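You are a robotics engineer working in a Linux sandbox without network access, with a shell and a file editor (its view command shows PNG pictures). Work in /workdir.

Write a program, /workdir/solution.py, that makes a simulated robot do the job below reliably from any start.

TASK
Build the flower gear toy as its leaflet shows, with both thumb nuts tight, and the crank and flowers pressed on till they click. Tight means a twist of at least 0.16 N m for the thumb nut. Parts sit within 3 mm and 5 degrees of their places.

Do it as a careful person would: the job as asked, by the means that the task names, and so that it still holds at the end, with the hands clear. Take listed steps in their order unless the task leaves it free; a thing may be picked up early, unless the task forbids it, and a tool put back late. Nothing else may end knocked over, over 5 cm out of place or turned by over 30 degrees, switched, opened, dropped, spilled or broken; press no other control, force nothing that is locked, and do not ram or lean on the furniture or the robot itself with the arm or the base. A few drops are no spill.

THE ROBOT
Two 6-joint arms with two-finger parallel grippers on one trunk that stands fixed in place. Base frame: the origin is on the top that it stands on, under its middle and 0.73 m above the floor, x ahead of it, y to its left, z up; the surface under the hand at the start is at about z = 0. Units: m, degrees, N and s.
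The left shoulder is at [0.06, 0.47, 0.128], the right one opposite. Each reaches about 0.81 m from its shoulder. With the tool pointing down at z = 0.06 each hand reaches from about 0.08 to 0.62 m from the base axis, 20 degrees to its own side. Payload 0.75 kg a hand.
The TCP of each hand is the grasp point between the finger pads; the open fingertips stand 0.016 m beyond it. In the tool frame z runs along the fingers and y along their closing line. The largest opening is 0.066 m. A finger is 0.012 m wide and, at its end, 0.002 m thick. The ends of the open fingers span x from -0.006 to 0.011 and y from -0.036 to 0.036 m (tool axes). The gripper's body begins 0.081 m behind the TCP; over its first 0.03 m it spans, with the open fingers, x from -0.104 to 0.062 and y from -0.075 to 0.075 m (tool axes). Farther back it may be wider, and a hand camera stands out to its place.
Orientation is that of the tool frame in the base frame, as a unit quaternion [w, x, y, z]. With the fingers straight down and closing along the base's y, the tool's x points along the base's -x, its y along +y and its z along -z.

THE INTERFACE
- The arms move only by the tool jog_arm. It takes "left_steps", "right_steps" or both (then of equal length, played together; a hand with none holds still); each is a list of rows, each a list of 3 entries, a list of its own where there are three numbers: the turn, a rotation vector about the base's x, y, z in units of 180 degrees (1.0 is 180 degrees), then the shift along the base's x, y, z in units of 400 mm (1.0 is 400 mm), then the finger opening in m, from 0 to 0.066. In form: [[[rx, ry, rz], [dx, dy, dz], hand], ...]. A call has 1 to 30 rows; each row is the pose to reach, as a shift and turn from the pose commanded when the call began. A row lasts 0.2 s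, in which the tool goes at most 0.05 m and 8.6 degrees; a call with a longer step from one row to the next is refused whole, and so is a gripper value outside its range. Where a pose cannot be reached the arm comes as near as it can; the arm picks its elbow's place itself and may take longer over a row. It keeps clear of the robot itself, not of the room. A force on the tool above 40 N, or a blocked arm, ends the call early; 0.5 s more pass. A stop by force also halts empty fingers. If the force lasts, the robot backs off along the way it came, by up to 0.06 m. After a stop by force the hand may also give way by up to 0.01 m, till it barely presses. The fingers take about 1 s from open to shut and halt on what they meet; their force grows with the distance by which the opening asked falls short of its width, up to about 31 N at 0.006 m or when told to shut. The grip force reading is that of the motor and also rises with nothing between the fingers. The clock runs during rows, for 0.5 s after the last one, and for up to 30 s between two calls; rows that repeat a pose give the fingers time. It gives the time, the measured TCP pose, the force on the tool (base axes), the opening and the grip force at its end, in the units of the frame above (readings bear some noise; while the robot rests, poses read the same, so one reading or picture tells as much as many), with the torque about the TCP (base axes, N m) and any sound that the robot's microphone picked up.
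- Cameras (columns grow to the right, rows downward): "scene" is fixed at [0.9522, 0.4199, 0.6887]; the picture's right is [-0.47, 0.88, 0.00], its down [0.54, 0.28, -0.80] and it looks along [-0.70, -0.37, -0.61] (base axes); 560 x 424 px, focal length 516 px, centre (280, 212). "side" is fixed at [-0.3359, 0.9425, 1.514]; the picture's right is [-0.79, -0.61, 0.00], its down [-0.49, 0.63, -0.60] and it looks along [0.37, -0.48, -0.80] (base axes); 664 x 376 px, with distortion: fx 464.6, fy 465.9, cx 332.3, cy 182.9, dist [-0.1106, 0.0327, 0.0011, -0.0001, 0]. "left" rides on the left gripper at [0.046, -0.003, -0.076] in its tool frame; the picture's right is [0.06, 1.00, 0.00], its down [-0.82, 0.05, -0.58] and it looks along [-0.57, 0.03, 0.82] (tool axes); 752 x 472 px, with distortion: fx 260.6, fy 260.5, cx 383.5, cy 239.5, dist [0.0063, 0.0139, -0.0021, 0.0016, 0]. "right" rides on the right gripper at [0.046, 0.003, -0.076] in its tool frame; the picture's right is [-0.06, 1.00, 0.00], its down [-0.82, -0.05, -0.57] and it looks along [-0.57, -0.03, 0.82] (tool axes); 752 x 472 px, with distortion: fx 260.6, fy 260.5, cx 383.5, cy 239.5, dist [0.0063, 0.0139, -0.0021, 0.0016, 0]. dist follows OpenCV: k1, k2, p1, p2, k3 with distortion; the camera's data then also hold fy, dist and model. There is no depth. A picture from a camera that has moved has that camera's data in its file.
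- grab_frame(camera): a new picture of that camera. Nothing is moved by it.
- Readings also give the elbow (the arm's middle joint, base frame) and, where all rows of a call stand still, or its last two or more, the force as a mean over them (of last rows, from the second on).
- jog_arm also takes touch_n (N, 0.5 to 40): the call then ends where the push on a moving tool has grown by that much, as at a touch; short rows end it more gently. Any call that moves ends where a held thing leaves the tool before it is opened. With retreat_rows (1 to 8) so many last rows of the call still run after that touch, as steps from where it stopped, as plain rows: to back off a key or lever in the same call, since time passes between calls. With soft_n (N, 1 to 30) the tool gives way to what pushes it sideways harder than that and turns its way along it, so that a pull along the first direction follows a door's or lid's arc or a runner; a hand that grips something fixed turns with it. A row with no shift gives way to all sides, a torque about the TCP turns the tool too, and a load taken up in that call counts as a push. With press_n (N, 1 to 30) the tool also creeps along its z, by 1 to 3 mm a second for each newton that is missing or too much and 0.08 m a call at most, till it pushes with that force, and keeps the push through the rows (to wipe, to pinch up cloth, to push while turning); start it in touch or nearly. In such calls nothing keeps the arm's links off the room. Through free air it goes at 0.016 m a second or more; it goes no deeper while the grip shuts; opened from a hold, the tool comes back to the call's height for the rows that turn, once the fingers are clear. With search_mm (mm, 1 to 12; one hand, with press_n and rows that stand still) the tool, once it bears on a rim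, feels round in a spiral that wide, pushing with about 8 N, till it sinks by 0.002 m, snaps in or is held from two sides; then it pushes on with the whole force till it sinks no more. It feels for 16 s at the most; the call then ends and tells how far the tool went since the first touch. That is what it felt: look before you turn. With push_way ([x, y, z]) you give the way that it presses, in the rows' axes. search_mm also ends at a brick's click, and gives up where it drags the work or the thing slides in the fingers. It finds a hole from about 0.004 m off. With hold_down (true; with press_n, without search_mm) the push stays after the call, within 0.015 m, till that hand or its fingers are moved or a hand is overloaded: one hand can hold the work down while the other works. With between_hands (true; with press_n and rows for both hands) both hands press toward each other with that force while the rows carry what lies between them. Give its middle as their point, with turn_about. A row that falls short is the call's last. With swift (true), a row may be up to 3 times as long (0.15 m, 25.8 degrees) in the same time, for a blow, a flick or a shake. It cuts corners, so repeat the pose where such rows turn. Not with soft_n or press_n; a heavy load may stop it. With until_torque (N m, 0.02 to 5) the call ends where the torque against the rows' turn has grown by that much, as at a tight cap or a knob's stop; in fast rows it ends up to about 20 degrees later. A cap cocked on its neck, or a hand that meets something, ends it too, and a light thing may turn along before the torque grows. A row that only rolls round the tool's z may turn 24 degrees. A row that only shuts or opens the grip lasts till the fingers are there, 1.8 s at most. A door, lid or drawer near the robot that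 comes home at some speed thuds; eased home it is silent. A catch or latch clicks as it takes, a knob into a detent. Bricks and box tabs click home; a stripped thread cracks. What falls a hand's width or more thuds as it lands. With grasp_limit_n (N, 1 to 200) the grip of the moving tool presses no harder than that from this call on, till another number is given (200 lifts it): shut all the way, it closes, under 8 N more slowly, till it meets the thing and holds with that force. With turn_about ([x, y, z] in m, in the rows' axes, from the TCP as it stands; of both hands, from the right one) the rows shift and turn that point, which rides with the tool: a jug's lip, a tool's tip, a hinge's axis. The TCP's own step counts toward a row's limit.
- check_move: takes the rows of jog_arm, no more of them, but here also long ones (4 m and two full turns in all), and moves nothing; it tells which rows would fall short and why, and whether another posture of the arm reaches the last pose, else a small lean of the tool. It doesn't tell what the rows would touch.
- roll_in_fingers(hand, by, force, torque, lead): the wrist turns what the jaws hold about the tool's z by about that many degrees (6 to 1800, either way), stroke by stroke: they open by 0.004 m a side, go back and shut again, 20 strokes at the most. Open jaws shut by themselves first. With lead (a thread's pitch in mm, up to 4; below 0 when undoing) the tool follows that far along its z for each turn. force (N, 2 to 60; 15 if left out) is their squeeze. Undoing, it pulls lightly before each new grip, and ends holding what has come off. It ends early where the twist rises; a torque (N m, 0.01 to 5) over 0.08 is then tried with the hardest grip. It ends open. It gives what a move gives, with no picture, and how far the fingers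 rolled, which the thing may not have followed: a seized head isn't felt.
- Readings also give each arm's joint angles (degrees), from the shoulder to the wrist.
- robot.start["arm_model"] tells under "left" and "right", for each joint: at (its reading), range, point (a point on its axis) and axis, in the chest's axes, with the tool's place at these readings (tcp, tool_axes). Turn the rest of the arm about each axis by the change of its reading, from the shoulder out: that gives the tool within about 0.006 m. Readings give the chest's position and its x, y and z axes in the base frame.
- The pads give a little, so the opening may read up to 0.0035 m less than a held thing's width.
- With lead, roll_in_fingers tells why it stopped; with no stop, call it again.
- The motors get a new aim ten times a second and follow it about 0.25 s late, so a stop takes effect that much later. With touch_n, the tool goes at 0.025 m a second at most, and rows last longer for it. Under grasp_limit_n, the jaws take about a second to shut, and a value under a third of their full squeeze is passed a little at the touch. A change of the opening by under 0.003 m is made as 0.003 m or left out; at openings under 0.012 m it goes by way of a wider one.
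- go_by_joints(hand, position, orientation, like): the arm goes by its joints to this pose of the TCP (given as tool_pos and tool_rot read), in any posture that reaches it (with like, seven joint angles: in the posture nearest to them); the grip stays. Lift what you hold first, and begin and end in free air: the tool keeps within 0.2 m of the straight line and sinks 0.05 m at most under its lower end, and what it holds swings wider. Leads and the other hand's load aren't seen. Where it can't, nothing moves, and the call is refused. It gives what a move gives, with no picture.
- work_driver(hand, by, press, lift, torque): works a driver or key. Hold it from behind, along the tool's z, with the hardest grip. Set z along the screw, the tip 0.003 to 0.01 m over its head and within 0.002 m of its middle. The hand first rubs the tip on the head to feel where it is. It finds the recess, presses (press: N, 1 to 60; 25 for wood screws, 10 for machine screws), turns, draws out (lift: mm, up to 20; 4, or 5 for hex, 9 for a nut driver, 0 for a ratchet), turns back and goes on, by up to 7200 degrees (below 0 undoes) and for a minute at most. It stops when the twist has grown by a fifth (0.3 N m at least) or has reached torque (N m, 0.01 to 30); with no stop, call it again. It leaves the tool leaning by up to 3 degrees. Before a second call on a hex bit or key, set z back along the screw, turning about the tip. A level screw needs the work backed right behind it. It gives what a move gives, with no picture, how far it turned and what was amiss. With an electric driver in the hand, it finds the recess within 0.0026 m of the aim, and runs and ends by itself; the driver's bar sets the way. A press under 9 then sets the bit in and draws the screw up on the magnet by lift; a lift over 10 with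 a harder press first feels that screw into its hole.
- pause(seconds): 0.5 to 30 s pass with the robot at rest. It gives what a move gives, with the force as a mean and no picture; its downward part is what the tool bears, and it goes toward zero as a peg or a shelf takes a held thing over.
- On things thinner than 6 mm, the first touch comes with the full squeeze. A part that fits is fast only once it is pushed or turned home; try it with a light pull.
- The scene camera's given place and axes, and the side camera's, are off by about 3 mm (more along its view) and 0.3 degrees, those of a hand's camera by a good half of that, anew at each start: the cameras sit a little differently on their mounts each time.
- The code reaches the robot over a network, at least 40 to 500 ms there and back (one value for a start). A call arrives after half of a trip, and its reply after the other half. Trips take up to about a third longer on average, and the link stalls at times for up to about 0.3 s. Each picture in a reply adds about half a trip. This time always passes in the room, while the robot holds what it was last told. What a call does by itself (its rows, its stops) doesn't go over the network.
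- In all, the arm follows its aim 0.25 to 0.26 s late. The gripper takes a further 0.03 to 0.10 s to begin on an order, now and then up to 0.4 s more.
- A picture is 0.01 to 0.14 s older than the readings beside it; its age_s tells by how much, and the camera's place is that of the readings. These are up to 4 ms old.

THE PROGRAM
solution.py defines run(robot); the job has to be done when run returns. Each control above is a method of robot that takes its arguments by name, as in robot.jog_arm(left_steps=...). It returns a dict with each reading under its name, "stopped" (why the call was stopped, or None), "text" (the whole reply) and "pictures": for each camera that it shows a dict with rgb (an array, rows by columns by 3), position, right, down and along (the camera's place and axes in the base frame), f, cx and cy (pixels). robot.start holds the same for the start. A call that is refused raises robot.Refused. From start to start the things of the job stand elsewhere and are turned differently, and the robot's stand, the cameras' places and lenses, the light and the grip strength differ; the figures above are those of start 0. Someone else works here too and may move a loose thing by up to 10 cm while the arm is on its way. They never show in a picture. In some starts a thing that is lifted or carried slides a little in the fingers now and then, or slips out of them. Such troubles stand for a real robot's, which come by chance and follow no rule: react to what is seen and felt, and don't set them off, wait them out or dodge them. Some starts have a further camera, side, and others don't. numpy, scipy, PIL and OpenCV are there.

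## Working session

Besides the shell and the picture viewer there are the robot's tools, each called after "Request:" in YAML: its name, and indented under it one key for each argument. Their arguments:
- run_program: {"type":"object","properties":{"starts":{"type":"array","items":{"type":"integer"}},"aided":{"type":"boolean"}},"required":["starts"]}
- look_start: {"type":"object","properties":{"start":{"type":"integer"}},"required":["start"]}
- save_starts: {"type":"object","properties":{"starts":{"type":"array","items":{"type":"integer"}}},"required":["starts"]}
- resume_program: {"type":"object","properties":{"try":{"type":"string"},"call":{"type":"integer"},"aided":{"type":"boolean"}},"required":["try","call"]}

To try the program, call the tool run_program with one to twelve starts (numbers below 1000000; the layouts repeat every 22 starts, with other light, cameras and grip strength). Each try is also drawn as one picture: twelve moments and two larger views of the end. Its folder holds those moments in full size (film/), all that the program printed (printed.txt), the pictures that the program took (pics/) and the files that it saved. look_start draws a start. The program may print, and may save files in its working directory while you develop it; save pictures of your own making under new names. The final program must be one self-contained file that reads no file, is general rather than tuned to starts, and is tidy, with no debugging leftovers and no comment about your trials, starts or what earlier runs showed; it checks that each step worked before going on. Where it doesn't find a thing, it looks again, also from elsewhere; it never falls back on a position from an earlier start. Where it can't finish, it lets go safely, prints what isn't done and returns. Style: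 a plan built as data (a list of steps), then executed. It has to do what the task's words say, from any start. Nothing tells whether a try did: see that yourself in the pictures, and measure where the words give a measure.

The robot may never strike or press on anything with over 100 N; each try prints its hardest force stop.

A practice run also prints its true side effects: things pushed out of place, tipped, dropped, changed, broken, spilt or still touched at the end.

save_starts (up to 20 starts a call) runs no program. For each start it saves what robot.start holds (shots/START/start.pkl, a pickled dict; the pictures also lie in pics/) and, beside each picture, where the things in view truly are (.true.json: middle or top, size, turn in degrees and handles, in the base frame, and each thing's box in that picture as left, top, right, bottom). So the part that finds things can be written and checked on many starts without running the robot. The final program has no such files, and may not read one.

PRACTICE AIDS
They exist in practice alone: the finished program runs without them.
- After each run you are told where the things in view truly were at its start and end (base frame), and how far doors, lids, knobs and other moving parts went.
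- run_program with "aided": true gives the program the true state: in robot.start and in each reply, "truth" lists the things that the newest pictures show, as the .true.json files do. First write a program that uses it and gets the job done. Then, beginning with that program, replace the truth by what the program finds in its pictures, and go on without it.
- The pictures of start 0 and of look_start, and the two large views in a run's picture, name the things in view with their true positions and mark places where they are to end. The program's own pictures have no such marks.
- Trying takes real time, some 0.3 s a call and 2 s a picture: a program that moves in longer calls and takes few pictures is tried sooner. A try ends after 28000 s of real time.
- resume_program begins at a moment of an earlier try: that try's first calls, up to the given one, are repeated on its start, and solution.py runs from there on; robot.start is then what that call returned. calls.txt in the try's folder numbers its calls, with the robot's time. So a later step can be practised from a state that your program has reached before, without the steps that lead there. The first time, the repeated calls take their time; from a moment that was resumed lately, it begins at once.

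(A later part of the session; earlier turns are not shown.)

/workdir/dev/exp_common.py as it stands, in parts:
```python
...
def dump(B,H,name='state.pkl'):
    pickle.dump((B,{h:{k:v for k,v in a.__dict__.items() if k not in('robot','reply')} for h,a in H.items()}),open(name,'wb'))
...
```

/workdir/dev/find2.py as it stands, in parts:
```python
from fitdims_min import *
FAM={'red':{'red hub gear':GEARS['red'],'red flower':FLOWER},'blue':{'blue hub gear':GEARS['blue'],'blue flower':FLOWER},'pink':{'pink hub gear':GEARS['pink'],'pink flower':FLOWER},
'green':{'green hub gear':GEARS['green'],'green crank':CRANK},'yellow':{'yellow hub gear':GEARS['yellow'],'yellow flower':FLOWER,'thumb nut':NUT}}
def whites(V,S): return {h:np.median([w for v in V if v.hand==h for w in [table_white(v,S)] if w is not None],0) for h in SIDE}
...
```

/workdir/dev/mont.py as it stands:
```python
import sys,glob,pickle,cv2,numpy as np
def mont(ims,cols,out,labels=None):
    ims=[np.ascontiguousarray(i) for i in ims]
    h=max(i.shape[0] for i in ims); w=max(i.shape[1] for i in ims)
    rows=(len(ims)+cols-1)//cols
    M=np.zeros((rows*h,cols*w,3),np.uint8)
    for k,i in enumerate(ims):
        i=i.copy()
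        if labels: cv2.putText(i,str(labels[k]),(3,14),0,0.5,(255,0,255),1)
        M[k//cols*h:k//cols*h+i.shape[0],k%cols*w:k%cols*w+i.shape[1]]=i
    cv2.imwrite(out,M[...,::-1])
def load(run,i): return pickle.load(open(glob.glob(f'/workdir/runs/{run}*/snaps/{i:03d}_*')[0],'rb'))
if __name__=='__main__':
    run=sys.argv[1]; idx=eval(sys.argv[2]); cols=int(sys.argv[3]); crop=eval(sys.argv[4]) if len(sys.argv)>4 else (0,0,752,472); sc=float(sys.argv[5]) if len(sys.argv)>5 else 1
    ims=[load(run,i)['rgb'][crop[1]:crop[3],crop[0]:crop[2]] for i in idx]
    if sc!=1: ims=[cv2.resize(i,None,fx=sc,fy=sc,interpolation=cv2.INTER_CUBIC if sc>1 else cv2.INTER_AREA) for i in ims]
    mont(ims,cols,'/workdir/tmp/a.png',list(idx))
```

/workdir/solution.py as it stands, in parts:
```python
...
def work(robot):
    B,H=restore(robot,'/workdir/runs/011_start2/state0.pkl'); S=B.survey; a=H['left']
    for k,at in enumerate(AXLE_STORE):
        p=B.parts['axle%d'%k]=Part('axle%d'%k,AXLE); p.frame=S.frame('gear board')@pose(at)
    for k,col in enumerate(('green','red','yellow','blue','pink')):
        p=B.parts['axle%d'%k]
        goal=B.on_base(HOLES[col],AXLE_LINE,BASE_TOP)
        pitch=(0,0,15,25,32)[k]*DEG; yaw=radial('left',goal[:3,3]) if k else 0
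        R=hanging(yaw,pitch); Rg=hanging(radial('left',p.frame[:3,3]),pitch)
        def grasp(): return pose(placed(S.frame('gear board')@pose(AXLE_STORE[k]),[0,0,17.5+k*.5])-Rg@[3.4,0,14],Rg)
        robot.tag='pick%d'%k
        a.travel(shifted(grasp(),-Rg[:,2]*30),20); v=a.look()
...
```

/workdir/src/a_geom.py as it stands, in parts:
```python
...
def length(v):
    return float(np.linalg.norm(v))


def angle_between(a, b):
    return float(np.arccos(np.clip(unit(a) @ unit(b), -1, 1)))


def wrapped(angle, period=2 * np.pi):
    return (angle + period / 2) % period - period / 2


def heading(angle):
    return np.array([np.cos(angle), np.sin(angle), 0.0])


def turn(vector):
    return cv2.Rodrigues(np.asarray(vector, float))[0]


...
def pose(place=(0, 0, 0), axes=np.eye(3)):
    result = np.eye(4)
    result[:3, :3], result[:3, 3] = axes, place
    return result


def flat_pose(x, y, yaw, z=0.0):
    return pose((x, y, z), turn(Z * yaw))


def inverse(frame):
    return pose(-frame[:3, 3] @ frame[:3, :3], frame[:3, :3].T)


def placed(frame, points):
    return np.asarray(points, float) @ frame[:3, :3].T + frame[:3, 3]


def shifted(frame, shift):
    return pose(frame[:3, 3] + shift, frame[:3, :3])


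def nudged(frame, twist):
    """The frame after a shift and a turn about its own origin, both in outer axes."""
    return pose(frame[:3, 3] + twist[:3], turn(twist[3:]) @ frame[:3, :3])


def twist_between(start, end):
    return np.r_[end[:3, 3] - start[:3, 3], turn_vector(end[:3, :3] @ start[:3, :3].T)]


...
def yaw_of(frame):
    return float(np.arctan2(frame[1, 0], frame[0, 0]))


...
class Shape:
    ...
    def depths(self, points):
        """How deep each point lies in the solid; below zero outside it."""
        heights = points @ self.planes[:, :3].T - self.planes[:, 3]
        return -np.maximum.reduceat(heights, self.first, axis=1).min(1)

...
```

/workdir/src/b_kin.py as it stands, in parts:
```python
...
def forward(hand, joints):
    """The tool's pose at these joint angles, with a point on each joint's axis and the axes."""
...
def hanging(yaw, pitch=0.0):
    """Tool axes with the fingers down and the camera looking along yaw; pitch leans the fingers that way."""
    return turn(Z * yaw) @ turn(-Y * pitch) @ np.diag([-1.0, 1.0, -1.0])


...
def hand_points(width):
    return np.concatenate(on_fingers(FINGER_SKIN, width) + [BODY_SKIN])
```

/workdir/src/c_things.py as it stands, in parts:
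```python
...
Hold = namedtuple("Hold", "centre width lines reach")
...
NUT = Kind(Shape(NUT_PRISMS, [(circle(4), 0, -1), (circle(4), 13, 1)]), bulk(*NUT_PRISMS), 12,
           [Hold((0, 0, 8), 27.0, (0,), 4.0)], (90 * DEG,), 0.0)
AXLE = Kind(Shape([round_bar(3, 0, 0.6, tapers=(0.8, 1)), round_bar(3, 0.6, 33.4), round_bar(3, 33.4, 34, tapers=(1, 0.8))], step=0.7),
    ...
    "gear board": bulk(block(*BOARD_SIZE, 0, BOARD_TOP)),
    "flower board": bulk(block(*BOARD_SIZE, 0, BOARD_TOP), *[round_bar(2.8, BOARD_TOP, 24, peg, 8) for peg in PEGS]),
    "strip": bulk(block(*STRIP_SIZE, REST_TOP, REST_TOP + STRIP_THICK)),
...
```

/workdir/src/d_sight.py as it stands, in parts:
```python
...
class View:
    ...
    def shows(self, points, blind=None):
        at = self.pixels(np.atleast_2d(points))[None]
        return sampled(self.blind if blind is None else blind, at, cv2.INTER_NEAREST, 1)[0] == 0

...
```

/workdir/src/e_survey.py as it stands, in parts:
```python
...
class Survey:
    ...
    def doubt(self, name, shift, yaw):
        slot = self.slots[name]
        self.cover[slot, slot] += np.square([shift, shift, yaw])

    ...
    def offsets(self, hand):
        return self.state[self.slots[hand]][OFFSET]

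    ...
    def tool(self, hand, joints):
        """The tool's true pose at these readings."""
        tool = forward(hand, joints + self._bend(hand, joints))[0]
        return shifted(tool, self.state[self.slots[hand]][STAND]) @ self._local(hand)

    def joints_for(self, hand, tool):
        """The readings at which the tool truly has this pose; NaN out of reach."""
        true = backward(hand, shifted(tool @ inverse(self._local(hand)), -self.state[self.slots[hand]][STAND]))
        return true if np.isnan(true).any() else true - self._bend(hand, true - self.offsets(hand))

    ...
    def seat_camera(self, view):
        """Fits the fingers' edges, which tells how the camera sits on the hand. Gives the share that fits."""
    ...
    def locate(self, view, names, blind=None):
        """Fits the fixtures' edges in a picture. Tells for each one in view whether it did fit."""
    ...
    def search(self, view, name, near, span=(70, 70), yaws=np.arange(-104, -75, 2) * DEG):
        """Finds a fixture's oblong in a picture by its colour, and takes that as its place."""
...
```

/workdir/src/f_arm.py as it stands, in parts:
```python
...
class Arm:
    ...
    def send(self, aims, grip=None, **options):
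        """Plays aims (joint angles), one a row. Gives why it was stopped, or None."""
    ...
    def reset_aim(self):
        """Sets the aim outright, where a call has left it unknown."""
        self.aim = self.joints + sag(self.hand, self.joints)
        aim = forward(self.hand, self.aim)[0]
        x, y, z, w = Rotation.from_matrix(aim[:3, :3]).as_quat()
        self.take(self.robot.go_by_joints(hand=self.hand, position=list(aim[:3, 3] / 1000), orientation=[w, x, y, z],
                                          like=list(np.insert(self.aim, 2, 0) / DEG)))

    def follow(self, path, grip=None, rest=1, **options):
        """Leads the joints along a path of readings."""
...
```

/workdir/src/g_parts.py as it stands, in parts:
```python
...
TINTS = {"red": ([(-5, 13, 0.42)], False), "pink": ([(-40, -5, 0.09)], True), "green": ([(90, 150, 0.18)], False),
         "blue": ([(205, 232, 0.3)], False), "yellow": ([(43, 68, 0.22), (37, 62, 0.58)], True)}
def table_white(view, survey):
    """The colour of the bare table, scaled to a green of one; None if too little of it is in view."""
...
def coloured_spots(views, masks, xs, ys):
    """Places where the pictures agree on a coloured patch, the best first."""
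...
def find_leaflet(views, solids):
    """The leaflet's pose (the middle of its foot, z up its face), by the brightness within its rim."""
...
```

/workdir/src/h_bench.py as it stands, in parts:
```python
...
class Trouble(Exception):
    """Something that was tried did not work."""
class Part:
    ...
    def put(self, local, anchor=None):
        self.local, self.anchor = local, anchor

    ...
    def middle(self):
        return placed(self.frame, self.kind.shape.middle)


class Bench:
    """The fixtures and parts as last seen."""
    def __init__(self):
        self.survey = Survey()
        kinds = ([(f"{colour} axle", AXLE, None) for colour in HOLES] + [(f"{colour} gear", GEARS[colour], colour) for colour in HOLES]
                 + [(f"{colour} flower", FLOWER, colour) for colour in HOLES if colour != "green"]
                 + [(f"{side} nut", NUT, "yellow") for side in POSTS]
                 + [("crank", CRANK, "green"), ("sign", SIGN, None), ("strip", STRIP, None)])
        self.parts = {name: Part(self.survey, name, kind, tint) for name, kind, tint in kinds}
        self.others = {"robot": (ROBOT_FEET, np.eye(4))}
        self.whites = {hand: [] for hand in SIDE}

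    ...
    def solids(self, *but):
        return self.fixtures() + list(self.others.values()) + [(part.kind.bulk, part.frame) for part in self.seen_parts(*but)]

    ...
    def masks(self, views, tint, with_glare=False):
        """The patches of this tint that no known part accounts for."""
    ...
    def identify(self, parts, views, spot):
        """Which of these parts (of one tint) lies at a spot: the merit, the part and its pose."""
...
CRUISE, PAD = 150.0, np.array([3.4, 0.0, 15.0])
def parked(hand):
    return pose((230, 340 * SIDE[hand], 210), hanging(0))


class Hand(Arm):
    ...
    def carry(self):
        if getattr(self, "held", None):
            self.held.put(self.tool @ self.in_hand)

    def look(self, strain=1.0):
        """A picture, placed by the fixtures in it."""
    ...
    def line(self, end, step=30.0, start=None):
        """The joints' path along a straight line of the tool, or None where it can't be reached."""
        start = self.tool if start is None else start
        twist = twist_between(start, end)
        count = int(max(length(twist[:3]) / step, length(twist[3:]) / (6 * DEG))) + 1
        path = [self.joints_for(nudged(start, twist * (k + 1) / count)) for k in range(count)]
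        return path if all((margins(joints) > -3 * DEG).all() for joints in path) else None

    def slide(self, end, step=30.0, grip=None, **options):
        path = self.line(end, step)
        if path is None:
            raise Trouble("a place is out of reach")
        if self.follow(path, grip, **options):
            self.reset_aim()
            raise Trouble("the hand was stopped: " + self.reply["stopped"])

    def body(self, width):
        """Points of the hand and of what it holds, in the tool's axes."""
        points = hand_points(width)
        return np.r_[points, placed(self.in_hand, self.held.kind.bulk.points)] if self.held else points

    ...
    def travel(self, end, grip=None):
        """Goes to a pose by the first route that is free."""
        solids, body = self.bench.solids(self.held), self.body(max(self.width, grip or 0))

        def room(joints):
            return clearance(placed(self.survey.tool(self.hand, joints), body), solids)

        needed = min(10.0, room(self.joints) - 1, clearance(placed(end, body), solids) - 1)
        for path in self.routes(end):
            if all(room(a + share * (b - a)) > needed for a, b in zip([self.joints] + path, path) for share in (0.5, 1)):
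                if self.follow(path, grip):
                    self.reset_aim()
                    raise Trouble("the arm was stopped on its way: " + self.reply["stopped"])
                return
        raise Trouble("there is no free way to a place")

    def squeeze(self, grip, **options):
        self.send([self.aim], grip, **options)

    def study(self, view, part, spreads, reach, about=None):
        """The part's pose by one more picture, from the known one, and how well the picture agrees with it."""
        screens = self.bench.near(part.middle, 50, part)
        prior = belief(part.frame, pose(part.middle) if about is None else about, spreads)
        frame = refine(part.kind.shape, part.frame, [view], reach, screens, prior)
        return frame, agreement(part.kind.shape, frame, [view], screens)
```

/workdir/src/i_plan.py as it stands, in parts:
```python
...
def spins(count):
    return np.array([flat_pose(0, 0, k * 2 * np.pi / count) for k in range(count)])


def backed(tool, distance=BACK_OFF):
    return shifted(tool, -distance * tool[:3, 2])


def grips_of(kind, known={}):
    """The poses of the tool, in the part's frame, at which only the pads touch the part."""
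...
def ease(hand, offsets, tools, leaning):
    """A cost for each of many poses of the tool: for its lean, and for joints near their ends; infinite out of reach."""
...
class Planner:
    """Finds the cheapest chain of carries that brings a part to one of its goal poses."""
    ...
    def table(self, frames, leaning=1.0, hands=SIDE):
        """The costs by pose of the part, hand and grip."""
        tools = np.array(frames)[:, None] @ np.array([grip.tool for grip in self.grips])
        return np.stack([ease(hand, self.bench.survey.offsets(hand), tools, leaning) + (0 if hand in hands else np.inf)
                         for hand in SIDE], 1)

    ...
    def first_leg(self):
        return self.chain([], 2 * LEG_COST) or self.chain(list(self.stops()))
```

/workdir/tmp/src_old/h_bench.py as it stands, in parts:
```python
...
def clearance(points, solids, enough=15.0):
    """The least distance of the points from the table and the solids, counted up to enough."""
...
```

```bash
cd /workdir; python3 - <<'E'
p='src/h_bench.py'; s=open(p).read()
a=s.index("    def slide(self"); b=s.index("    def body(self")
s=s[:a]+'''    def slide(self, *stations, step=5.0, grip=None):
        """Goes through these poses in straight lines."""
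        lines = [self.line(end, step, start) for start, end in zip((self.tool,) + stations, stations)]
        if not all(lines):
            raise Trouble("a place is out of reach")
        self.move(sum(lines, []), grip)

    def move(self, path, grip=None):
        stopped = self.follow(path, grip)
        if stopped:
            self.reset_aim()
            raise Trouble(f"the {self.hand} arm was stopped: {stopped}")

'''+s[b:]
s=s.replace('''                if self.follow(path, grip):
                    self.reset_aim()
                    raise Trouble("the arm was stopped on its way: " + self.reply["stopped"])
                return
''','''                return self.move(path, grip)
''')
open(p,'w').write(s)
E
cat > src/j_crew.py <<'E'
from i_plan import *


# ---------------------------------------------------------------- both hands: looking over the table

# Places (x, y on the hand's own side, z), yaws and pitches of the tool.
SETTLING_LOOKS = [((290, 60, 190), 0, 0), ((270, 20, 130), -50, 10), ((280, 60, 110), 30, -10), ((240, 120, 120), -100, 0)]
OVERVIEW = [((360, 150, 190), 0, 15), ((280, 200, 190), 0, 0), ((170, 130, 190), 0, 0), ((170, 330, 190), 0, 0),
            ((280, 330, 190), 0, 0), ((370, 330, 190), 0, 0), ((300, 450, 190), 0, 0)]
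FIXTURE_REGIONS = {"base": (285, 0), "strip": (397, 0), "gear board": (310, 300), "flower board": (310, -345)}
SURE, PLAUSIBLE = 0.48, 0.33


class Scouts:
    def __init__(self, robot):
        self.robot, self.bench = robot, Bench()
        self.survey, self.parts = self.bench.survey, self.bench.parts
        self.hands = {side: Hand(robot, side, self.bench) for side in SIDE}

    def use(self, side):
        """This side's hand, with the other one out of its way."""
        for other in self.hands.values():
            if other.hand != side:
                self.park(other)
        return self.hands[side]

    def park(self, hand):
        if length(twist_between(hand.tool, parked(hand.hand))[:3]) > 30:
            hand.travel(parked(hand.hand))

    def look_from(self, hand, place, yaw, pitch):
        """One picture of the table from above. Fixtures that are not yet known are sought in it."""
        side = SIDE[hand.hand]
        hand.travel(pose(np.multiply(place, (1, side, 1)), hanging(side * yaw * DEG, pitch * DEG)), OPEN)
        view = hand.look()
        for name, near in FIXTURE_REGIONS.items():
            shown = view.shows(placed(flat_pose(*near, -90 * DEG), FIXTURES[name].points)).mean()
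            if name not in self.survey.known and shown > (0.4 if name in ("base", "strip") else 0.7) and abs(view.eye[1] - near[1]) < 160:
                self.survey.search(view, name, near)
                if not self.survey.locate(view, sorted(self.survey.known)).get(name):
                    self.survey.known.remove(name)
                log("found", name, name in self.survey.known, self.survey.state[self.survey.slots[name]])  #dbg
        white = table_white(view, self.survey)
        if white is not None:
            self.bench.whites[hand.hand].append(white)
        return view

    def survey_table(self):
        """Finds the arms' errors, the fixtures, the leaflet and every part."""
        for hand in self.hands.values():
            hand.reset_aim()
        views = []
        for side in SIDE:
            hand = self.use(side)
            hand.travel(pose((290, 60 * SIDE[side], 110), hanging(0)))
            for opening in (20.0, OPEN):
                hand.squeeze(opening)
                self.survey.seat_camera(Arm.look(hand))
            views += [self.look_from(hand, *station) for station in SETTLING_LOOKS + OVERVIEW]
        if set(FIXTURES) - self.survey.known:
            raise Trouble("not found: " + ", ".join(set(FIXTURES) - self.survey.known))
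        for colour, place in zip(HOLES, AXLE_STORE):
            self.parts[f"{colour} axle"].put(pose(place), "gear board")
        self.parts["sign"].put(pose(SIGN_STORE), "flower board")
        self.parts["strip"].put(pose(REST_TOP * Z), "strip")
        self.bench.others["rest"] = (REST, self.survey.frame("strip"))
        self.bench.others["leaflet"] = (LEAFLET, find_leaflet(views, self.bench.solids()[:3] + [(STRIP.bulk, self.parts["strip"].frame)]))
        self.find_parts(views)
        nuts = [self.parts[f"{side} nut"] for side in POSTS]
        if all(nut.local is not None for nut in nuts) and nuts[0].middle[1] < nuts[1].middle[1]:
            nuts[0].local, nuts[1].local = nuts[1].local, nuts[0].local

    def close_views(self, spot, count=3):
        """Pictures of a spot from nearby, from sides as far apart as the arm and the room allow."""
        hand = self.use("left" if spot[1] > 0 else "right")
        yaws, tools = np.arange(0, 360, 20) * DEG, []
        for yaw in yaws:
            eye = spot + 150 * (np.cos(30 * DEG) * Z - np.sin(30 * DEG) * heading(yaw))
            axes = hanging(yaw, 15 * DEG)
            tools.append(pose(eye - axes @ CAMERA_SEAT[hand.hand][:3, 3], axes))
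        costs = ease(hand.hand, self.survey.offsets(hand.hand), np.array(tools), 0)
        costs[[clearance(placed(tool, hand_points(OPEN)), self.bench.solids()) < 12 for tool in tools]] = np.inf
        chosen = []
        while len(chosen) < count and np.isfinite(costs.min()):
            chosen.append(np.argmin(costs))
            costs = costs + 8 * np.maximum(1 - np.abs(wrapped(yaws - yaws[chosen[-1]])) / (110 * DEG), 0)
        views = []
        for index in sorted(chosen, key=lambda k: hand.joints_for(tools[k])[5]):
            hand.travel(tools[index], OPEN)
            views.append(hand.look())
        return views

    def missing(self, tint):
        return [part for part in self.parts.values() if part.tint == tint and part.local is None]

    def find_at(self, parts, views, spot):
        """Puts down the one of these parts that lies at a spot, if one does. Closer pictures are added to the views."""
        worth, part, frame = self.bench.identify(parts, views, spot)
        if worth < SURE:
            views += self.close_views(spot)
            worth, part, frame = self.bench.identify(parts, views, spot)
        log("spot", spot, "%.2f" % worth, part and part.name, frame is not None and (placed(frame, part.kind.shape.middle), round(angle_between(frame[:3, 2], Z) / DEG)))  #dbg
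        if worth > PLAUSIBLE:
            part.put(frame)

    def find_parts(self, views):
        """Seeks every coloured part whose place is not known."""
        for tint in TINTS:
            tried = [placed(self.survey.frame("base"), (u, AXLE_LINE, 30)) for u in POSTS.values()]
            while self.missing(tint) and len(tried) < 8:
                leaflet, stand = self.bench.others["leaflet"]
                spots = [spot for spot in coloured_spots(views, self.bench.masks(views, tint), (70, 570), (-610, 610))
                         if all(length((spot - other)[:2]) > 20 for other in tried)
                         and not (leaflet.depths(placed(inverse(stand), spot - np.outer((-6, 25, 60, 100), X))) > 0).any()]
                if not spots:
                    break
                tried.append(spots[0])
                self.find_at(self.missing(tint), views, spots[0])

    def find(self, part):
        """Seeks a part that is not where it was, on the whole table."""
        views = []
        for side in sorted(SIDE, key=lambda side: -length(twist_between(self.hands[side].tool, parked(side))[:3])):
            views += [self.look_from(self.use(side), *station) for station in SETTLING_LOOKS[:1] + OVERVIEW]
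            self.find_parts(views)
            if part.local is not None:
                return
        raise Trouble(f"the {part.name} was not found")
E
cat > src/k_job.py <<'E'
from j_crew import *


# ---------------------------------------------------------------- both hands: handling the parts

# A part's pose in the base when it is home, how high above that it meets its counterpart, how high it may stay,
# and the number of turns about its axis that do as well.
Seat = namedtuple("Seat", "frame entry slack choices")
LYING = np.r_[2.0, 2.0, 0.7, 2 * DEG, 2 * DEG, 3 * DEG]
HELD = np.r_[1.5, 0.3, 1.0, 1 * DEG, 3 * DEG, 3 * DEG]


class Crew(Scouts):
    def pick(self, hand, part, leg):
        """Takes a part, and lifts it clear."""
        part.put(part.local @ inverse(part.frame) @ leg.start, part.anchor)
        hand.travel(backed(part.frame @ leg.grip.tool), leg.opening[0])
        view = hand.look()
        if part.tint:
            frame, agrees = hand.study(view, part, LYING, 8)
            log("  before", "%.2f" % agrees, show(twist_between(part.frame, frame)))  #dbg
            part.put(frame if agrees > PLAUSIBLE else None)
            if part.local is None:
                raise Trouble(f"the {part.name} is not where it was")
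        target = part.frame @ leg.grip.tool
        hand.slide(backed(target, 16), target)
        missed = twist_between(np.eye(4), inverse(target) @ hand.tool)
        hand.squeeze(0)
        log("  grasp", show(missed), "width", hand.width, leg.grip.hold.width)  #dbg
        if not leg.grip.hold.width - 3.6 < hand.width < leg.grip.hold.width + 2:
            raise Trouble(f"the fingers did not close on the {part.name}")
        grasp = leg.grip.tool @ nudged(np.eye(4), missed * [1, 0, 1, 0, 1, 1])
        hand.held, hand.in_hand = part, inverse(grasp)
        if part.kind is STRIP:
            self.survey.known.discard("strip")
        hand.slide(shifted(hand.tool, 22 * Z), step=4.0)

    def study_held(self, hand, spreads=HELD):
        """Takes a picture, and measures in it how the held part sits in the fingers."""
        view = hand.look()
        if hand.held.kind is not AXLE:
            frame, agrees = hand.study(view, hand.held, spreads, 6, hand.tool @ pose(PAD - 4 * Z))
            log("  held", "%.2f" % agrees, show(twist_between(hand.in_hand, inverse(hand.tool) @ frame)))  #dbg
            if agrees > 0.2:
                hand.in_hand = inverse(hand.tool) @ frame
                hand.carry()

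    def release(self, hand, opening):
        hand.squeeze(opening)
        hand.held = None
        hand.slide(backed(hand.tool), step=6.0)

    def lay(self, hand, part, leg):
        """Lays the held part down, and sees how it has come to rest."""
        floor = placed(leg.end, part.kind.shape.points)[:, 2].min()
        hand.travel(shifted(leg.end, 20 * Z) @ inverse(hand.in_hand))
        self.study_held(hand)
        hand.slide(shifted(leg.end, -1.0 * Z) @ inverse(hand.in_hand), step=3.0)
        log("  laid at", placed(part.frame, part.kind.shape.points)[:, 2].min() - floor, hand.reply[hand.hand + "_force"])  #dbg
        self.release(hand, leg.opening[1] + 4)
        spot, view = part.middle, hand.look()
        frame, agrees = hand.study(view, part, LYING, 6)
        log("  lies", "%.2f" % agrees, show(twist_between(part.frame, frame)))  #dbg
        part.put(frame if agrees > SURE else None)
        if part.local is None:
            self.find_at([part], [view], spot)

    def over_seat(self, hand, seat, height, bias=0):
        return shifted(self.survey.frame("base") @ seat.frame, height * Z - bias) @ inverse(hand.in_hand)

    def off_seat(self, part, seat):
        return twist_between(self.survey.frame("base") @ seat.frame, part.frame)

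    def line_up(self, hand, seat):
        """Brings the held part to just above its counterpart. Gives the sideways bias of the arm that does it."""
        hand.travel(self.over_seat(hand, seat, seat.entry + 16))
        self.study_held(hand)
        bias, stations = 0 * Z, []
        for again in range(4):
            hand.slide(*stations, self.over_seat(hand, seat, seat.entry + 9, bias), self.over_seat(hand, seat, seat.entry + 1.5, bias), step=3.0)
            aimed = self.off_seat(hand.held, seat)
            self.study_held(hand, HELD / 2)
            off = self.off_seat(hand.held, seat)
            log("  over", show(aimed), show(off))  #dbg
            if length(off[:2]) < 0.55 + 0.1 * again:
                break
            bias = bias + 0.7 * aimed[:3] * [1, 1, 0]
            stations = [self.over_seat(hand, seat, seat.entry + 14, bias)]
        return bias

    def feel(self, hand, seat):
        """Feels round for the opening that the held part has missed."""
        down = forward(hand.hand, hand.joints)[0][:3, :3] @ hand.tool[:3, :3].T @ -Z
        began = hand.reply["t"]  #dbg
        hand.send([hand.aim] * 3, press_n=6, search_mm=3, push_way=list(down))
        log("  felt", hand.reply["t"] - began, hand.reply["stopped"], [v for k, v in hand.reply.items() if "went" in k], show(self.off_seat(hand.held, seat)))  #dbg
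        hand.reset_aim()

    def push_down(self, hand, seat, by):
        hand.slide(shifted(hand.tool, -by * Z), step=3.0)
        off = self.off_seat(hand.held, seat)
        log("  down", show(off), hand.reply[hand.hand + "_force"])  #dbg
        return off[2]

    def insert(self, hand, seat):
        """Lowers the held part into its seat."""
        self.line_up(hand, seat)
        height = self.push_down(hand, seat, max(seat.entry + 7, 15))
        if height > seat.entry - 3:
            self.feel(hand, seat)
            height = self.off_seat(hand.held, seat)[2]
            if seat.slack < height < seat.entry - 3:
                height = self.push_down(hand, seat, height + 7)
        if seat.slack < height < seat.entry - 3:
            start = hand.held.frame
            swings = [shifted(start @ flat_pose(0, 0, swing * DEG), -12 * Z) @ inverse(hand.in_hand) for swing in (0, 7, -7, 0)]
            hand.slide(*swings)
            height = self.push_down(hand, seat, self.off_seat(hand.held, seat)[2] + 7)
        self.survey.doubt("base", 0.5, 0.2 * DEG)
        return height < seat.slack

    def bring(self, part, seat, fitters=SIDE, leaning=4.0):
        """Carries a part, changing the grip as needed, till a hand holds it ready for its seat."""
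        for _ in range(6):
            if part.local is None:
                self.find(part)
            goals = self.survey.frame("base") @ seat.frame @ spins(seat.choices)
            leg = Planner(self.bench, part, goals, fitters, leaning).first_leg()
            if leg is None:
                raise Trouble(f"the {part.name} cannot be grasped")
            log(" leg", leg.hand, "hold", leg.grip.hold.width, "from", leg.start[:3, 3], describe(leg.start @ leg.grip.tool), "to", leg.end[:3, 3], describe(leg.end @ leg.grip.tool), leg.opening)  #dbg
            hand = self.use(leg.hand)
            self.pick(hand, part, leg)
            if leg.outcome is None:
                return hand, leg, seat._replace(frame=inverse(self.survey.frame("base")) @ leg.end)
            self.lay(hand, part, leg)
        raise Trouble(f"the {part.name} could not be turned the right way up")

    def mount(self, part, seat):
        hand, leg, seat = self.bring(part, seat)
        for _ in range(3):
            if self.insert(hand, seat):
                break
            hand.slide(self.over_seat(hand, seat, seat.entry + 16))
        else:
            raise Trouble(f"the {part.name} does not go into its place")
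        height = self.off_seat(part, seat)[2]
        hand.slide(hand.tool)
        self.release(hand, leg.opening[1])
        part.put(shifted(seat.frame, max(height, 0) * Z), "base")
        frame, agrees = hand.study(hand.look(), part, LYING * [0.5, 0.5, 3, 1, 1, 1], 5)
        log("  seated", "%.2f" % agrees, show(twist_between(self.survey.frame("base") @ seat.frame, frame)))  #dbg
        if part.tint:
            part.put(inverse(self.survey.frame("base")) @ frame, "base")

    def fit_axle(self, colour):
        self.mount(self.parts[f"{colour} axle"], Seat(pose((HOLES[colour], AXLE_LINE, 10)), 14, 2.5, 24))

    def fit_gear(self, colour):
        """Its teeth are turned to fall between those of the neighbours that are there."""
        order = list(HOLES)
        neighbours = [other for other in order if abs(order.index(other) - order.index(colour)) == 1
                      and self.parts[f"{other} gear"].anchor == "base"]
        phase = np.angle(sum(-np.exp(-1j * TEETH[other] * yaw_of(self.parts[f"{other} gear"].local)) for other in neighbours))
        self.mount(self.parts[f"{colour} gear"], Seat(flat_pose(HOLES[colour], AXLE_LINE, phase / TEETH[colour], BASE_TOP), 20, 2.5, TEETH[colour]))

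    def fit_strip(self):
        self.mount(self.parts["strip"], Seat(pose((0, AXLE_LINE, POST_TOP)), STUD_TOP - POST_TOP, 2.5, 1))


PLAN = ([("survey_table",)] + [("fit_axle", colour) for colour in HOLES]
        + [("fit_gear", colour) for colour in ("red", "blue", "green", "yellow", "pink")] + [("fit_strip",)])
E
cat > dev/build.py <<'E'
"""python3 dev/build.py [final | resume RUN STEP] [stop=N]"""
import sys,glob,re
args=sys.argv[1:]; final='final' in args
imports=[]; body=[]
for f in sorted(glob.glob('/workdir/src/[a-z]_*.py')):
    lines=[]
    for l in open(f).read().split('\n'):
        if re.match(r'from [a-z]_\w+ import \*',l): continue
        if re.match(r'(import|from) ',l): imports.append(l); continue
        if final and l.rstrip().endswith('#dbg'): continue
        lines.append(l)
    body.append('\n'.join(lines).strip('\n'))
imports=list(dict.fromkeys(imports))
std=[i for i in imports if re.search(r'collections|itertools|functools|dataclasses',i)]; rest=sorted((i for i in imports if i not in std),key=lambda i:(i.startswith('from'),i))
head=open('/workdir/src/head.txt').read() if glob.glob('/workdir/src/head.txt') else ''
text=head+'\n'.join(std)+'\n\n'+'\n'.join(rest)+'\n\n'+'\n\n\n'.join(body)+'\n'
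if not final:
    opts=dict(a.split('=') for a in args if '=' in a)
    text+='\nOPTS=%r\n'%opts+open('/workdir/dev/tail.py').read()
open('/workdir/solution.py','w').write(text); compile(text,'solution.py','exec'); print(len(text.split('\n')),'lines')
E
cat > dev/tail.py <<'E'
import os,pickle,time,traceback,sys,resource
np.set_printoptions(precision=2,suppress=True,linewidth=200)
def log(*a): print(*a,file=LOG,flush=True)
def show(t): return t*[1,1,1,1/DEG,1/DEG,1/DEG]
def describe(T): return 'tilt%d yaw%d'%(angle_between(T[:3,2],-Z)/DEG,np.arctan2(-T[0,1],T[1,1])/DEG)
class Rec:
    def __init__(s,r): s.r=r; s.start=r.start; s.Refused=r.Refused; s.n=0; s.last={k:v for k,v in r.start.items() if k!='pictures'}; s.log=[]; os.makedirs('snaps',exist_ok=True); s.calls=0; s.tag=''
    def grab_frame(s,camera):
        r=s.r.grab_frame(camera=camera); s.calls+=1
        d=dict(r['pictures'][camera]); d.update(cam=camera,read=s.last,truth=r.get('truth'),tag=s.tag); d['rgb']=cv2.imencode('.jpg',d['rgb'][...,::-1],[1,97,cv2.IMWRITE_JPEG_SAMPLING_FACTOR,cv2.IMWRITE_JPEG_SAMPLING_FACTOR_444])[1]
        pickle.dump(d,open(f'snaps/{s.n:03d}_{camera}.pkl','wb')); s.n+=1
        return r
    def __getattr__(s,name):
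        f=getattr(s.r,name)
        def g(**kw):
            r=f(**kw); s.calls+=1
            s.last={k:v for k,v in r.items() if k not in('pictures','truth')}
            s.log.append((s.calls,name,kw,s.last))
            extra=[l for l in r['text'].split('\n') if not l.startswith(('t:','left_','right_','chest','left joints','right joints'))]
            if extra: log('   >>',s.calls,name,' | '.join(extra)[:300])
            return r
        return g
def state_of(crew):
    b=crew.bench
    return dict(survey=b.survey.__dict__,parts={n:{k:v for k,v in p.__dict__.items() if k not in('survey','kind')} for n,p in b.parts.items()},whites=b.whites,others={k:v[1] for k,v in b.others.items()},
        hands={h:dict(aim=a.aim,grip=a.grip,seats=a.seats,joints=a.joints) for h,a in crew.hands.items()},calls=crew.robot.calls)
def restore(crew,d):
    b=crew.bench; b.survey.__dict__.update(d['survey']); b.whites=d['whites']
    for n,p in d['parts'].items(): b.parts[n].__dict__.update(p)
    for k,F in d['others'].items(): b.others[k]=({'robot':ROBOT_FEET,'rest':REST,'leaflet':LEAFLET}[k],F)
    for h,a in d['hands'].items(): crew.hands[h].__dict__.update(a)
    crew.robot.calls=d['calls']
def run(robot):
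    global LOG
    LOG=open('log.txt','w'); robot=Rec(robot); crew=Crew(robot); first=0; t0=time.time()
    if 'resume' in OPTS:
        r,k=OPTS['resume'].split(':'); first=int(k); restore(crew,pickle.load(open(f'/workdir/runs/{r}/state{first:02d}.pkl','rb')))
    try:
        for k,(name,*args) in enumerate(PLAN):
            if k<first or k in eval(OPTS.get('skip','()')): continue
            pickle.dump(state_of(crew),open(f'state{k:02d}.pkl','wb'))
            if k>=int(OPTS.get('stop',99)): break
            log('STEP',k,name,args,'call',robot.calls,'t',robot.last['t'],'real %.0f cpu %.0f'%(time.time()-t0,time.process_time()))
            (crew.do if hasattr(crew,'do') else lambda n,*a:getattr(crew,n)(*a))(name,*args)
        pickle.dump(state_of(crew),open(f'state{len(PLAN):02d}.pkl','wb'))
        log('END call',robot.calls,'real %.0f cpu %.0f'%(time.time()-t0,time.process_time()),'MB',resource.getrusage(0).ru_maxrss//1000)
    except Exception as e:
        log(traceback.format_exc()); print('FAILED at step',k,name,args,repr(e))
    pickle.dump(robot.log,open('log.pkl','wb'))
E
python3 - <<'E'
p='/workdir/dev/mont.py'; s=open(p).read()
s=s.replace("def load(run,i): return pickle.load(open(glob.glob(f'/workdir/runs/{run}*/snaps/{i:03d}_*')[0],'rb'))","""def load(run,i):
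    d=pickle.load(open(glob.glob(f'/workdir/runs/{run}*/snaps/{i:03d}_*')[0],'rb'))
    if d['rgb'].ndim<3: d['rgb']=np.ascontiguousarray(cv2.imdecode(d['rgb'],1)[...,::-1])
    return d""")
open(p,'w').write(s)
E
python3 dev/build.py; df -h /workdir | tail -1; du -sh runs
cat > dev/sim0.py <<'E'
"""offline planner test"""
import sys,time; sys.path.insert(0,'/workdir')
import solution as s; from solution import *
s.LOG=sys.stdout
B=Bench(); S=B.survey
for n,p in (('base',(280,-25)),('strip',(400,-25)),('gear board',(310,300)),('flower board',(310,-340))): S.put(n,*p,-90*DEG)
B.others['leaflet']=(LEAFLET,flat_pose(470,0,-90*DEG)@pose(axes=turn(-X*LEAFLET_LEAN))); B.others['rest']=(REST,S.frame('strip'))
B.parts['strip'].put(pose(14*Z),'strip'); B.parts['sign'].put(pose(SIGN_STORE),'flower board')
for c,p in zip(HOLES,AXLE_STORE): B.parts[c+' axle'].put(pose(p),'gear board')
def test(name,frame,goal,n,fitters=SIDE):
    p=B.parts[name]
    if frame is not None: p.put(frame)
    for k in range(5):
        t=time.time(); leg=Planner(B,p,S.frame('base')@goal@spins(n),fitters,4.0).first_leg()
        if leg is None: print(name,'NONE'); break
        print(name,leg.hand,leg.grip.hold.width,leg.start[:3,3],describe(leg.start@leg.grip.tool),'->',leg.end[:3,3],round(angle_between(leg.end[:3,2],Z)/DEG),describe(leg.end@leg.grip.tool),leg.opening,'%.1fs'%(time.time()-t))
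        if leg.outcome is None: break
        p.put(leg.outcome)
    p.put(None)
def lying(kind,x,y,z,yaw,tilt):
    R=turn(Z*yaw*DEG)@turn(X*tilt*DEG); return pose(np.r_[(np.array([x,y,0])-R@kind.shape.middle)[:2],z-(kind.shape.points@R[2]).min()],R)
if __name__=='__main__':
    for k in (GEARS['pink'],FLOWER,CRANK,NUT,AXLE,SIGN,STRIP): t=time.time(); print(len(grips_of(k)),time.time()-t)
    for c in ('green','pink'): test(c+' axle',None,pose((HOLES[c],12,10)),24)
    test('pink gear',lying(GEARS['pink'],309,460,0,30,121),pose((94.2,12,24)),10)
    test('strip',None,pose((0,12,37)),1)
    test('left nut',lying(NUT,168,-258,0,0,180),pose((-140,12,44)),24,['left'])
    test('red flower',lying(FLOWER,486,-421,0,0,180),pose((-42.6,12,50)),24)
    test('pink flower',lying(FLOWER,440,-145,0,0,90),pose((94.2,12,50)),24)
    for yaw in (0,90,180,270): test('crank',lying(CRANK,375,-400,17,yaw,90),pose((-94.2,12,50)),24)
    test('sign',None,pose((0,-44,12)),1)
E
python3 dev/sim0.py | grep -v "^  plan"
```

```text
1741 lines
/dev/vda        252G  4.0G   78G   5% /
2.0G	runs
76 0.31482434272766113
116 0.3435492515563965
379 0.5427958965301514
40 0.030049562454223633
40 0.04208970069885254
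80 0.019593000411987305
60 0.016981840133666992
green axle left 6.0 [225. 380.   5.] tilt0 yaw-29 -> [292.   69.2  10. ] 0 tilt0 yaw-60 (19.0, 14.0) 0.0s
pink axle left 6.0 [225. 220.   5.] tilt19 yaw-45 -> [ 292.  -119.2   10. ] 0 tilt19 yaw-75 (19.0, 14.0) 0.0s
pink gear left 35.0 [301.71 472.62  19.74] tilt30 yaw-60 -> [159.77   9.06  10.41] 38 tilt51 yaw-60 (48.0, 43.0) 0.3s
pink gear right 14.0 [165.   0.   0.] tilt0 yaw72 -> [ 292.  -119.2   24. ] 0 tilt0 yaw53 (27.0, 22.0) 0.0s
strip right 30.0 [400. -25.  14.] tilt0 yaw90 -> [292. -25.  37.] 0 tilt0 yaw90 (43.0, 38.0) 0.0s
left nut NONE
red flower right 14.8 [ 486. -421.   22.] tilt40 yaw-30 -> [ 285.47 -299.5    32.27] 90 tilt49 yaw149 (27.8, 22.8) 0.7s
red flower right 33.4 [ 285.47 -299.5    32.27] tilt45 yaw-30 -> [150. 190.   0.] 0 tilt45 yaw105 (46.4, 41.4) 0.1s
red flower left 30.5 [150. 190.   0.] tilt0 yaw-60 -> [292.   17.6  50. ] 0 tilt0 yaw-60 (43.5, 38.5) 0.0s
pink flower NONE
crank right 11.0 [ 368.8 -382.    26.5] tilt50 yaw-90 -> [292.   69.2  50. ] 0 tilt39 yaw90 (24.0, 19.0) 0.1s
crank right 11.0 [ 357.  -406.2   26.5] tilt50 yaw0 -> [292.   69.2  50. ] 0 tilt39 yaw90 (24.0, 19.0) 0.1s
crank right 11.0 [ 381.2 -418.    26.5] tilt50 yaw-90 -> [292.   69.2  50. ] 0 tilt40 yaw-30 (24.0, 19.0) 0.1s
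crank right 11.0 [ 393.  -393.8   26.5] tilt0 yaw0 -> [ 298.69 -308.63   26.5 ] 90 tilt0 yaw-30 (24.0, 19.0) 0.3s
crank right 11.0 [ 298.69 -308.63   26.5 ] tilt50 yaw149 -> [292.   69.2  50. ] 0 tilt39 yaw90 (24.0, 19.0) 0.1s
sign right 4.0 [ 235. -400.    5.] tilt9 yaw90 -> [236. -25.  12.] 0 tilt9 yaw90 (17.0, 12.0) 0.0s
```

```bash
cd /workdir; python3 - <<'E'
p='src/c_things.py'; s=open(p).read()
s=s.replace("[Hold((0, 0, 8), 27.0, (0,), 4.0)]","[Hold((0, 0, 8), 27.0, (0,), 4.0), Hold((0, 0, 6), 27.0, (0,), 2.0)]")
open(p,'w').write(s)
E
python3 dev/build.py; rm -rf runs/00[3-8]* runs/010*
```

```text
1741 lines
```

Request:
run_program:
  starts: [2,5]

```text
start 2: the program ran to its end; ended at 446 s after 254 calls; force stops 0; side effects: none; picture: runs/014_start2/film.png
truly, at the start (base frame, m): gear toy base middle [0.28, -0.025, 0.027], turned -90.0 degrees; green hub gear middle [0.287, 0.243, 0.034], turned -85.0 degrees; red hub gear middle [0.39, 0.393, 0.034], turned 67.0 degrees; yellow hub gear middle [0.28, 0.356, 0.034], turned -51.0 degrees; blue hub gear middle [0.371, 0.193, 0.034], turned 33.0 degrees; pink hub gear middle [0.373, 0.295, 0.034], turned -17.0 degrees; bridge strip middle [0.4, -0.025, 0.018], turned -90.0 degrees; gift sign middle [0.235, -0.4, 0.026], turned -90.0 degrees; green crank middle [0.38, -0.179, 0.008], turned -98.0 degrees; red flower middle [0.391, -0.356, 0.028], turned -135.0 degrees; yellow flower middle [0.303, -0.438, 0.028], turned -135.0 degrees; blue flower middle [0.33, -0.375, 0.028], turned 41.0 degrees; pink flower middle [0.276, -0.298, 0.028], turned -90.0 degrees; thumb nut middle [0.185, -0.221, 0.007], turned -46.0 degrees; thumb nut middle [0.204, -0.329, 0.024],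 turned -15.0 degrees; bridge rest middle [0.4, -0.025, 0.007], turned -90.0 degrees
truly, at the end (base frame, m): gear toy base middle [0.28, -0.025, 0.027], turned -90.0 degrees; green hub gear middle [0.293, 0.069, 0.041], turned -103.0 degrees; red hub gear middle [0.292, 0.017, 0.041], turned 18.0 degrees; yellow hub gear middle [0.293, -0.031, 0.041], turned -75.0 degrees; blue hub gear middle [0.292, -0.077, 0.041], turned 10.0 degrees; pink hub gear middle [0.292, -0.119, 0.041], turned -71.0 degrees; bridge strip middle [0.399, -0.026, 0.018], turned -90.0 degrees; gift sign middle [0.235, -0.4, 0.026], turned -90.0 degrees; green crank middle [0.38, -0.179, 0.008], turned -98.0 degrees; red flower middle [0.391, -0.356, 0.028], turned -135.0 degrees; yellow flower middle [0.303, -0.438, 0.028], turned -135.0 degrees; blue flower middle [0.33, -0.375, 0.028], turned 41.0 degrees; pink flower middle [0.276, -0.298, 0.028], turned -90.0 degrees; thumb nut middle [0.185, -0.221, 0.007], turned -46.0 degrees; thumb nut middle [0.204, -0.329, 0.024], turned -15.0 degrees; bridge rest middle [0.4, -0.025, 0.007], turned -90.0 degrees
FAILED at step 11 fit_strip [] Trouble('the right arm was stopped: stopped in row 7 (right hand): the held thing left the tool; the commanded pose is now the measured one')

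start 5: the program ran to its end; ended at 408 s after 190 calls; force stops 0; side effects: none; picture: runs/014_start5/film.png
truly, at the start (base frame, m): gear toy base middle [0.286, -0.02, 0.027], turned -94.0 degrees; green hub gear middle [0.282, 0.238, 0.034], turned -88.0 degrees; red hub gear middle [0.37, 0.415, 0.032], turned 84.0 degrees; yellow hub gear middle [0.281, 0.397, 0.034], turned 110.0 degrees; blue hub gear middle [0.368, 0.211, 0.034], turned -37.0 degrees; pink hub gear middle [0.37, 0.286, 0.034], turned -20.0 degrees; bridge strip middle [0.4, -0.025, 0.018], turned -90.0 degrees; gift sign middle [0.235, -0.4, 0.026], turned -90.0 degrees; green crank middle [0.429, -0.212, 0.008], turned -77.0 degrees; red flower middle [0.392, -0.296, 0.028], turned -66.0 degrees; yellow flower middle [0.337, -0.391, 0.028], turned 115.0 degrees; blue flower middle [0.413, -0.428, 0.028], turned 27.0 degrees; pink flower middle [0.311, -0.222, 0.028], turned -126.0 degrees; thumb nut middle [0.18, -0.248, 0.007], turned 56.0 degrees; thumb nut middle [0.221, -0.337, 0.024], turned 12.0 degrees; gear toy leaflet middle [0.542, 0.057, 0.133], turned -91.0 degrees
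truly, at the end (base frame, m): gear toy base middle [0.286, -0.02, 0.027], turned -94.0 degrees; steel axle middle [0.319, 0.06, 0.027], turned -159.0 degrees; green hub gear middle [0.282, 0.239, 0.034], turned -88.0 degrees; red hub gear middle [0.301, 0.021, 0.041], turned -65.0 degrees; steel axle middle [0.298, -0.026, 0.027], turned -94.0 degrees; yellow hub gear middle [0.281, 0.398, 0.034], turned 110.0 degrees; steel axle middle [0.295, -0.076, 0.027], turned -154.0 degrees; blue hub gear middle [0.367, 0.212, 0.034], turned -37.0 degrees; steel axle middle [0.292, -0.115, 0.027], turned -76.0 degrees; pink hub gear middle [0.37, 0.287, 0.034], turned -20.0 degrees; bridge strip middle [0.4, -0.025, 0.018], turned -90.0 degrees; gift sign middle [0.235, -0.4, 0.026], turned -90.0 degrees; green crank middle [0.429, -0.212, 0.008], turned -77.0 degrees; red flower middle [0.392, -0.296, 0.028], turned -66.0 degrees; yellow flower middle [0.337, -0.391, 0.028], turned 115.0 degrees; blue flower middle [0.413, -0.428, 0.028], turned 27.0 degrees
FAILED at step 7 fit_gear ['blue'] Trouble('the blue gear is not where it was')
```

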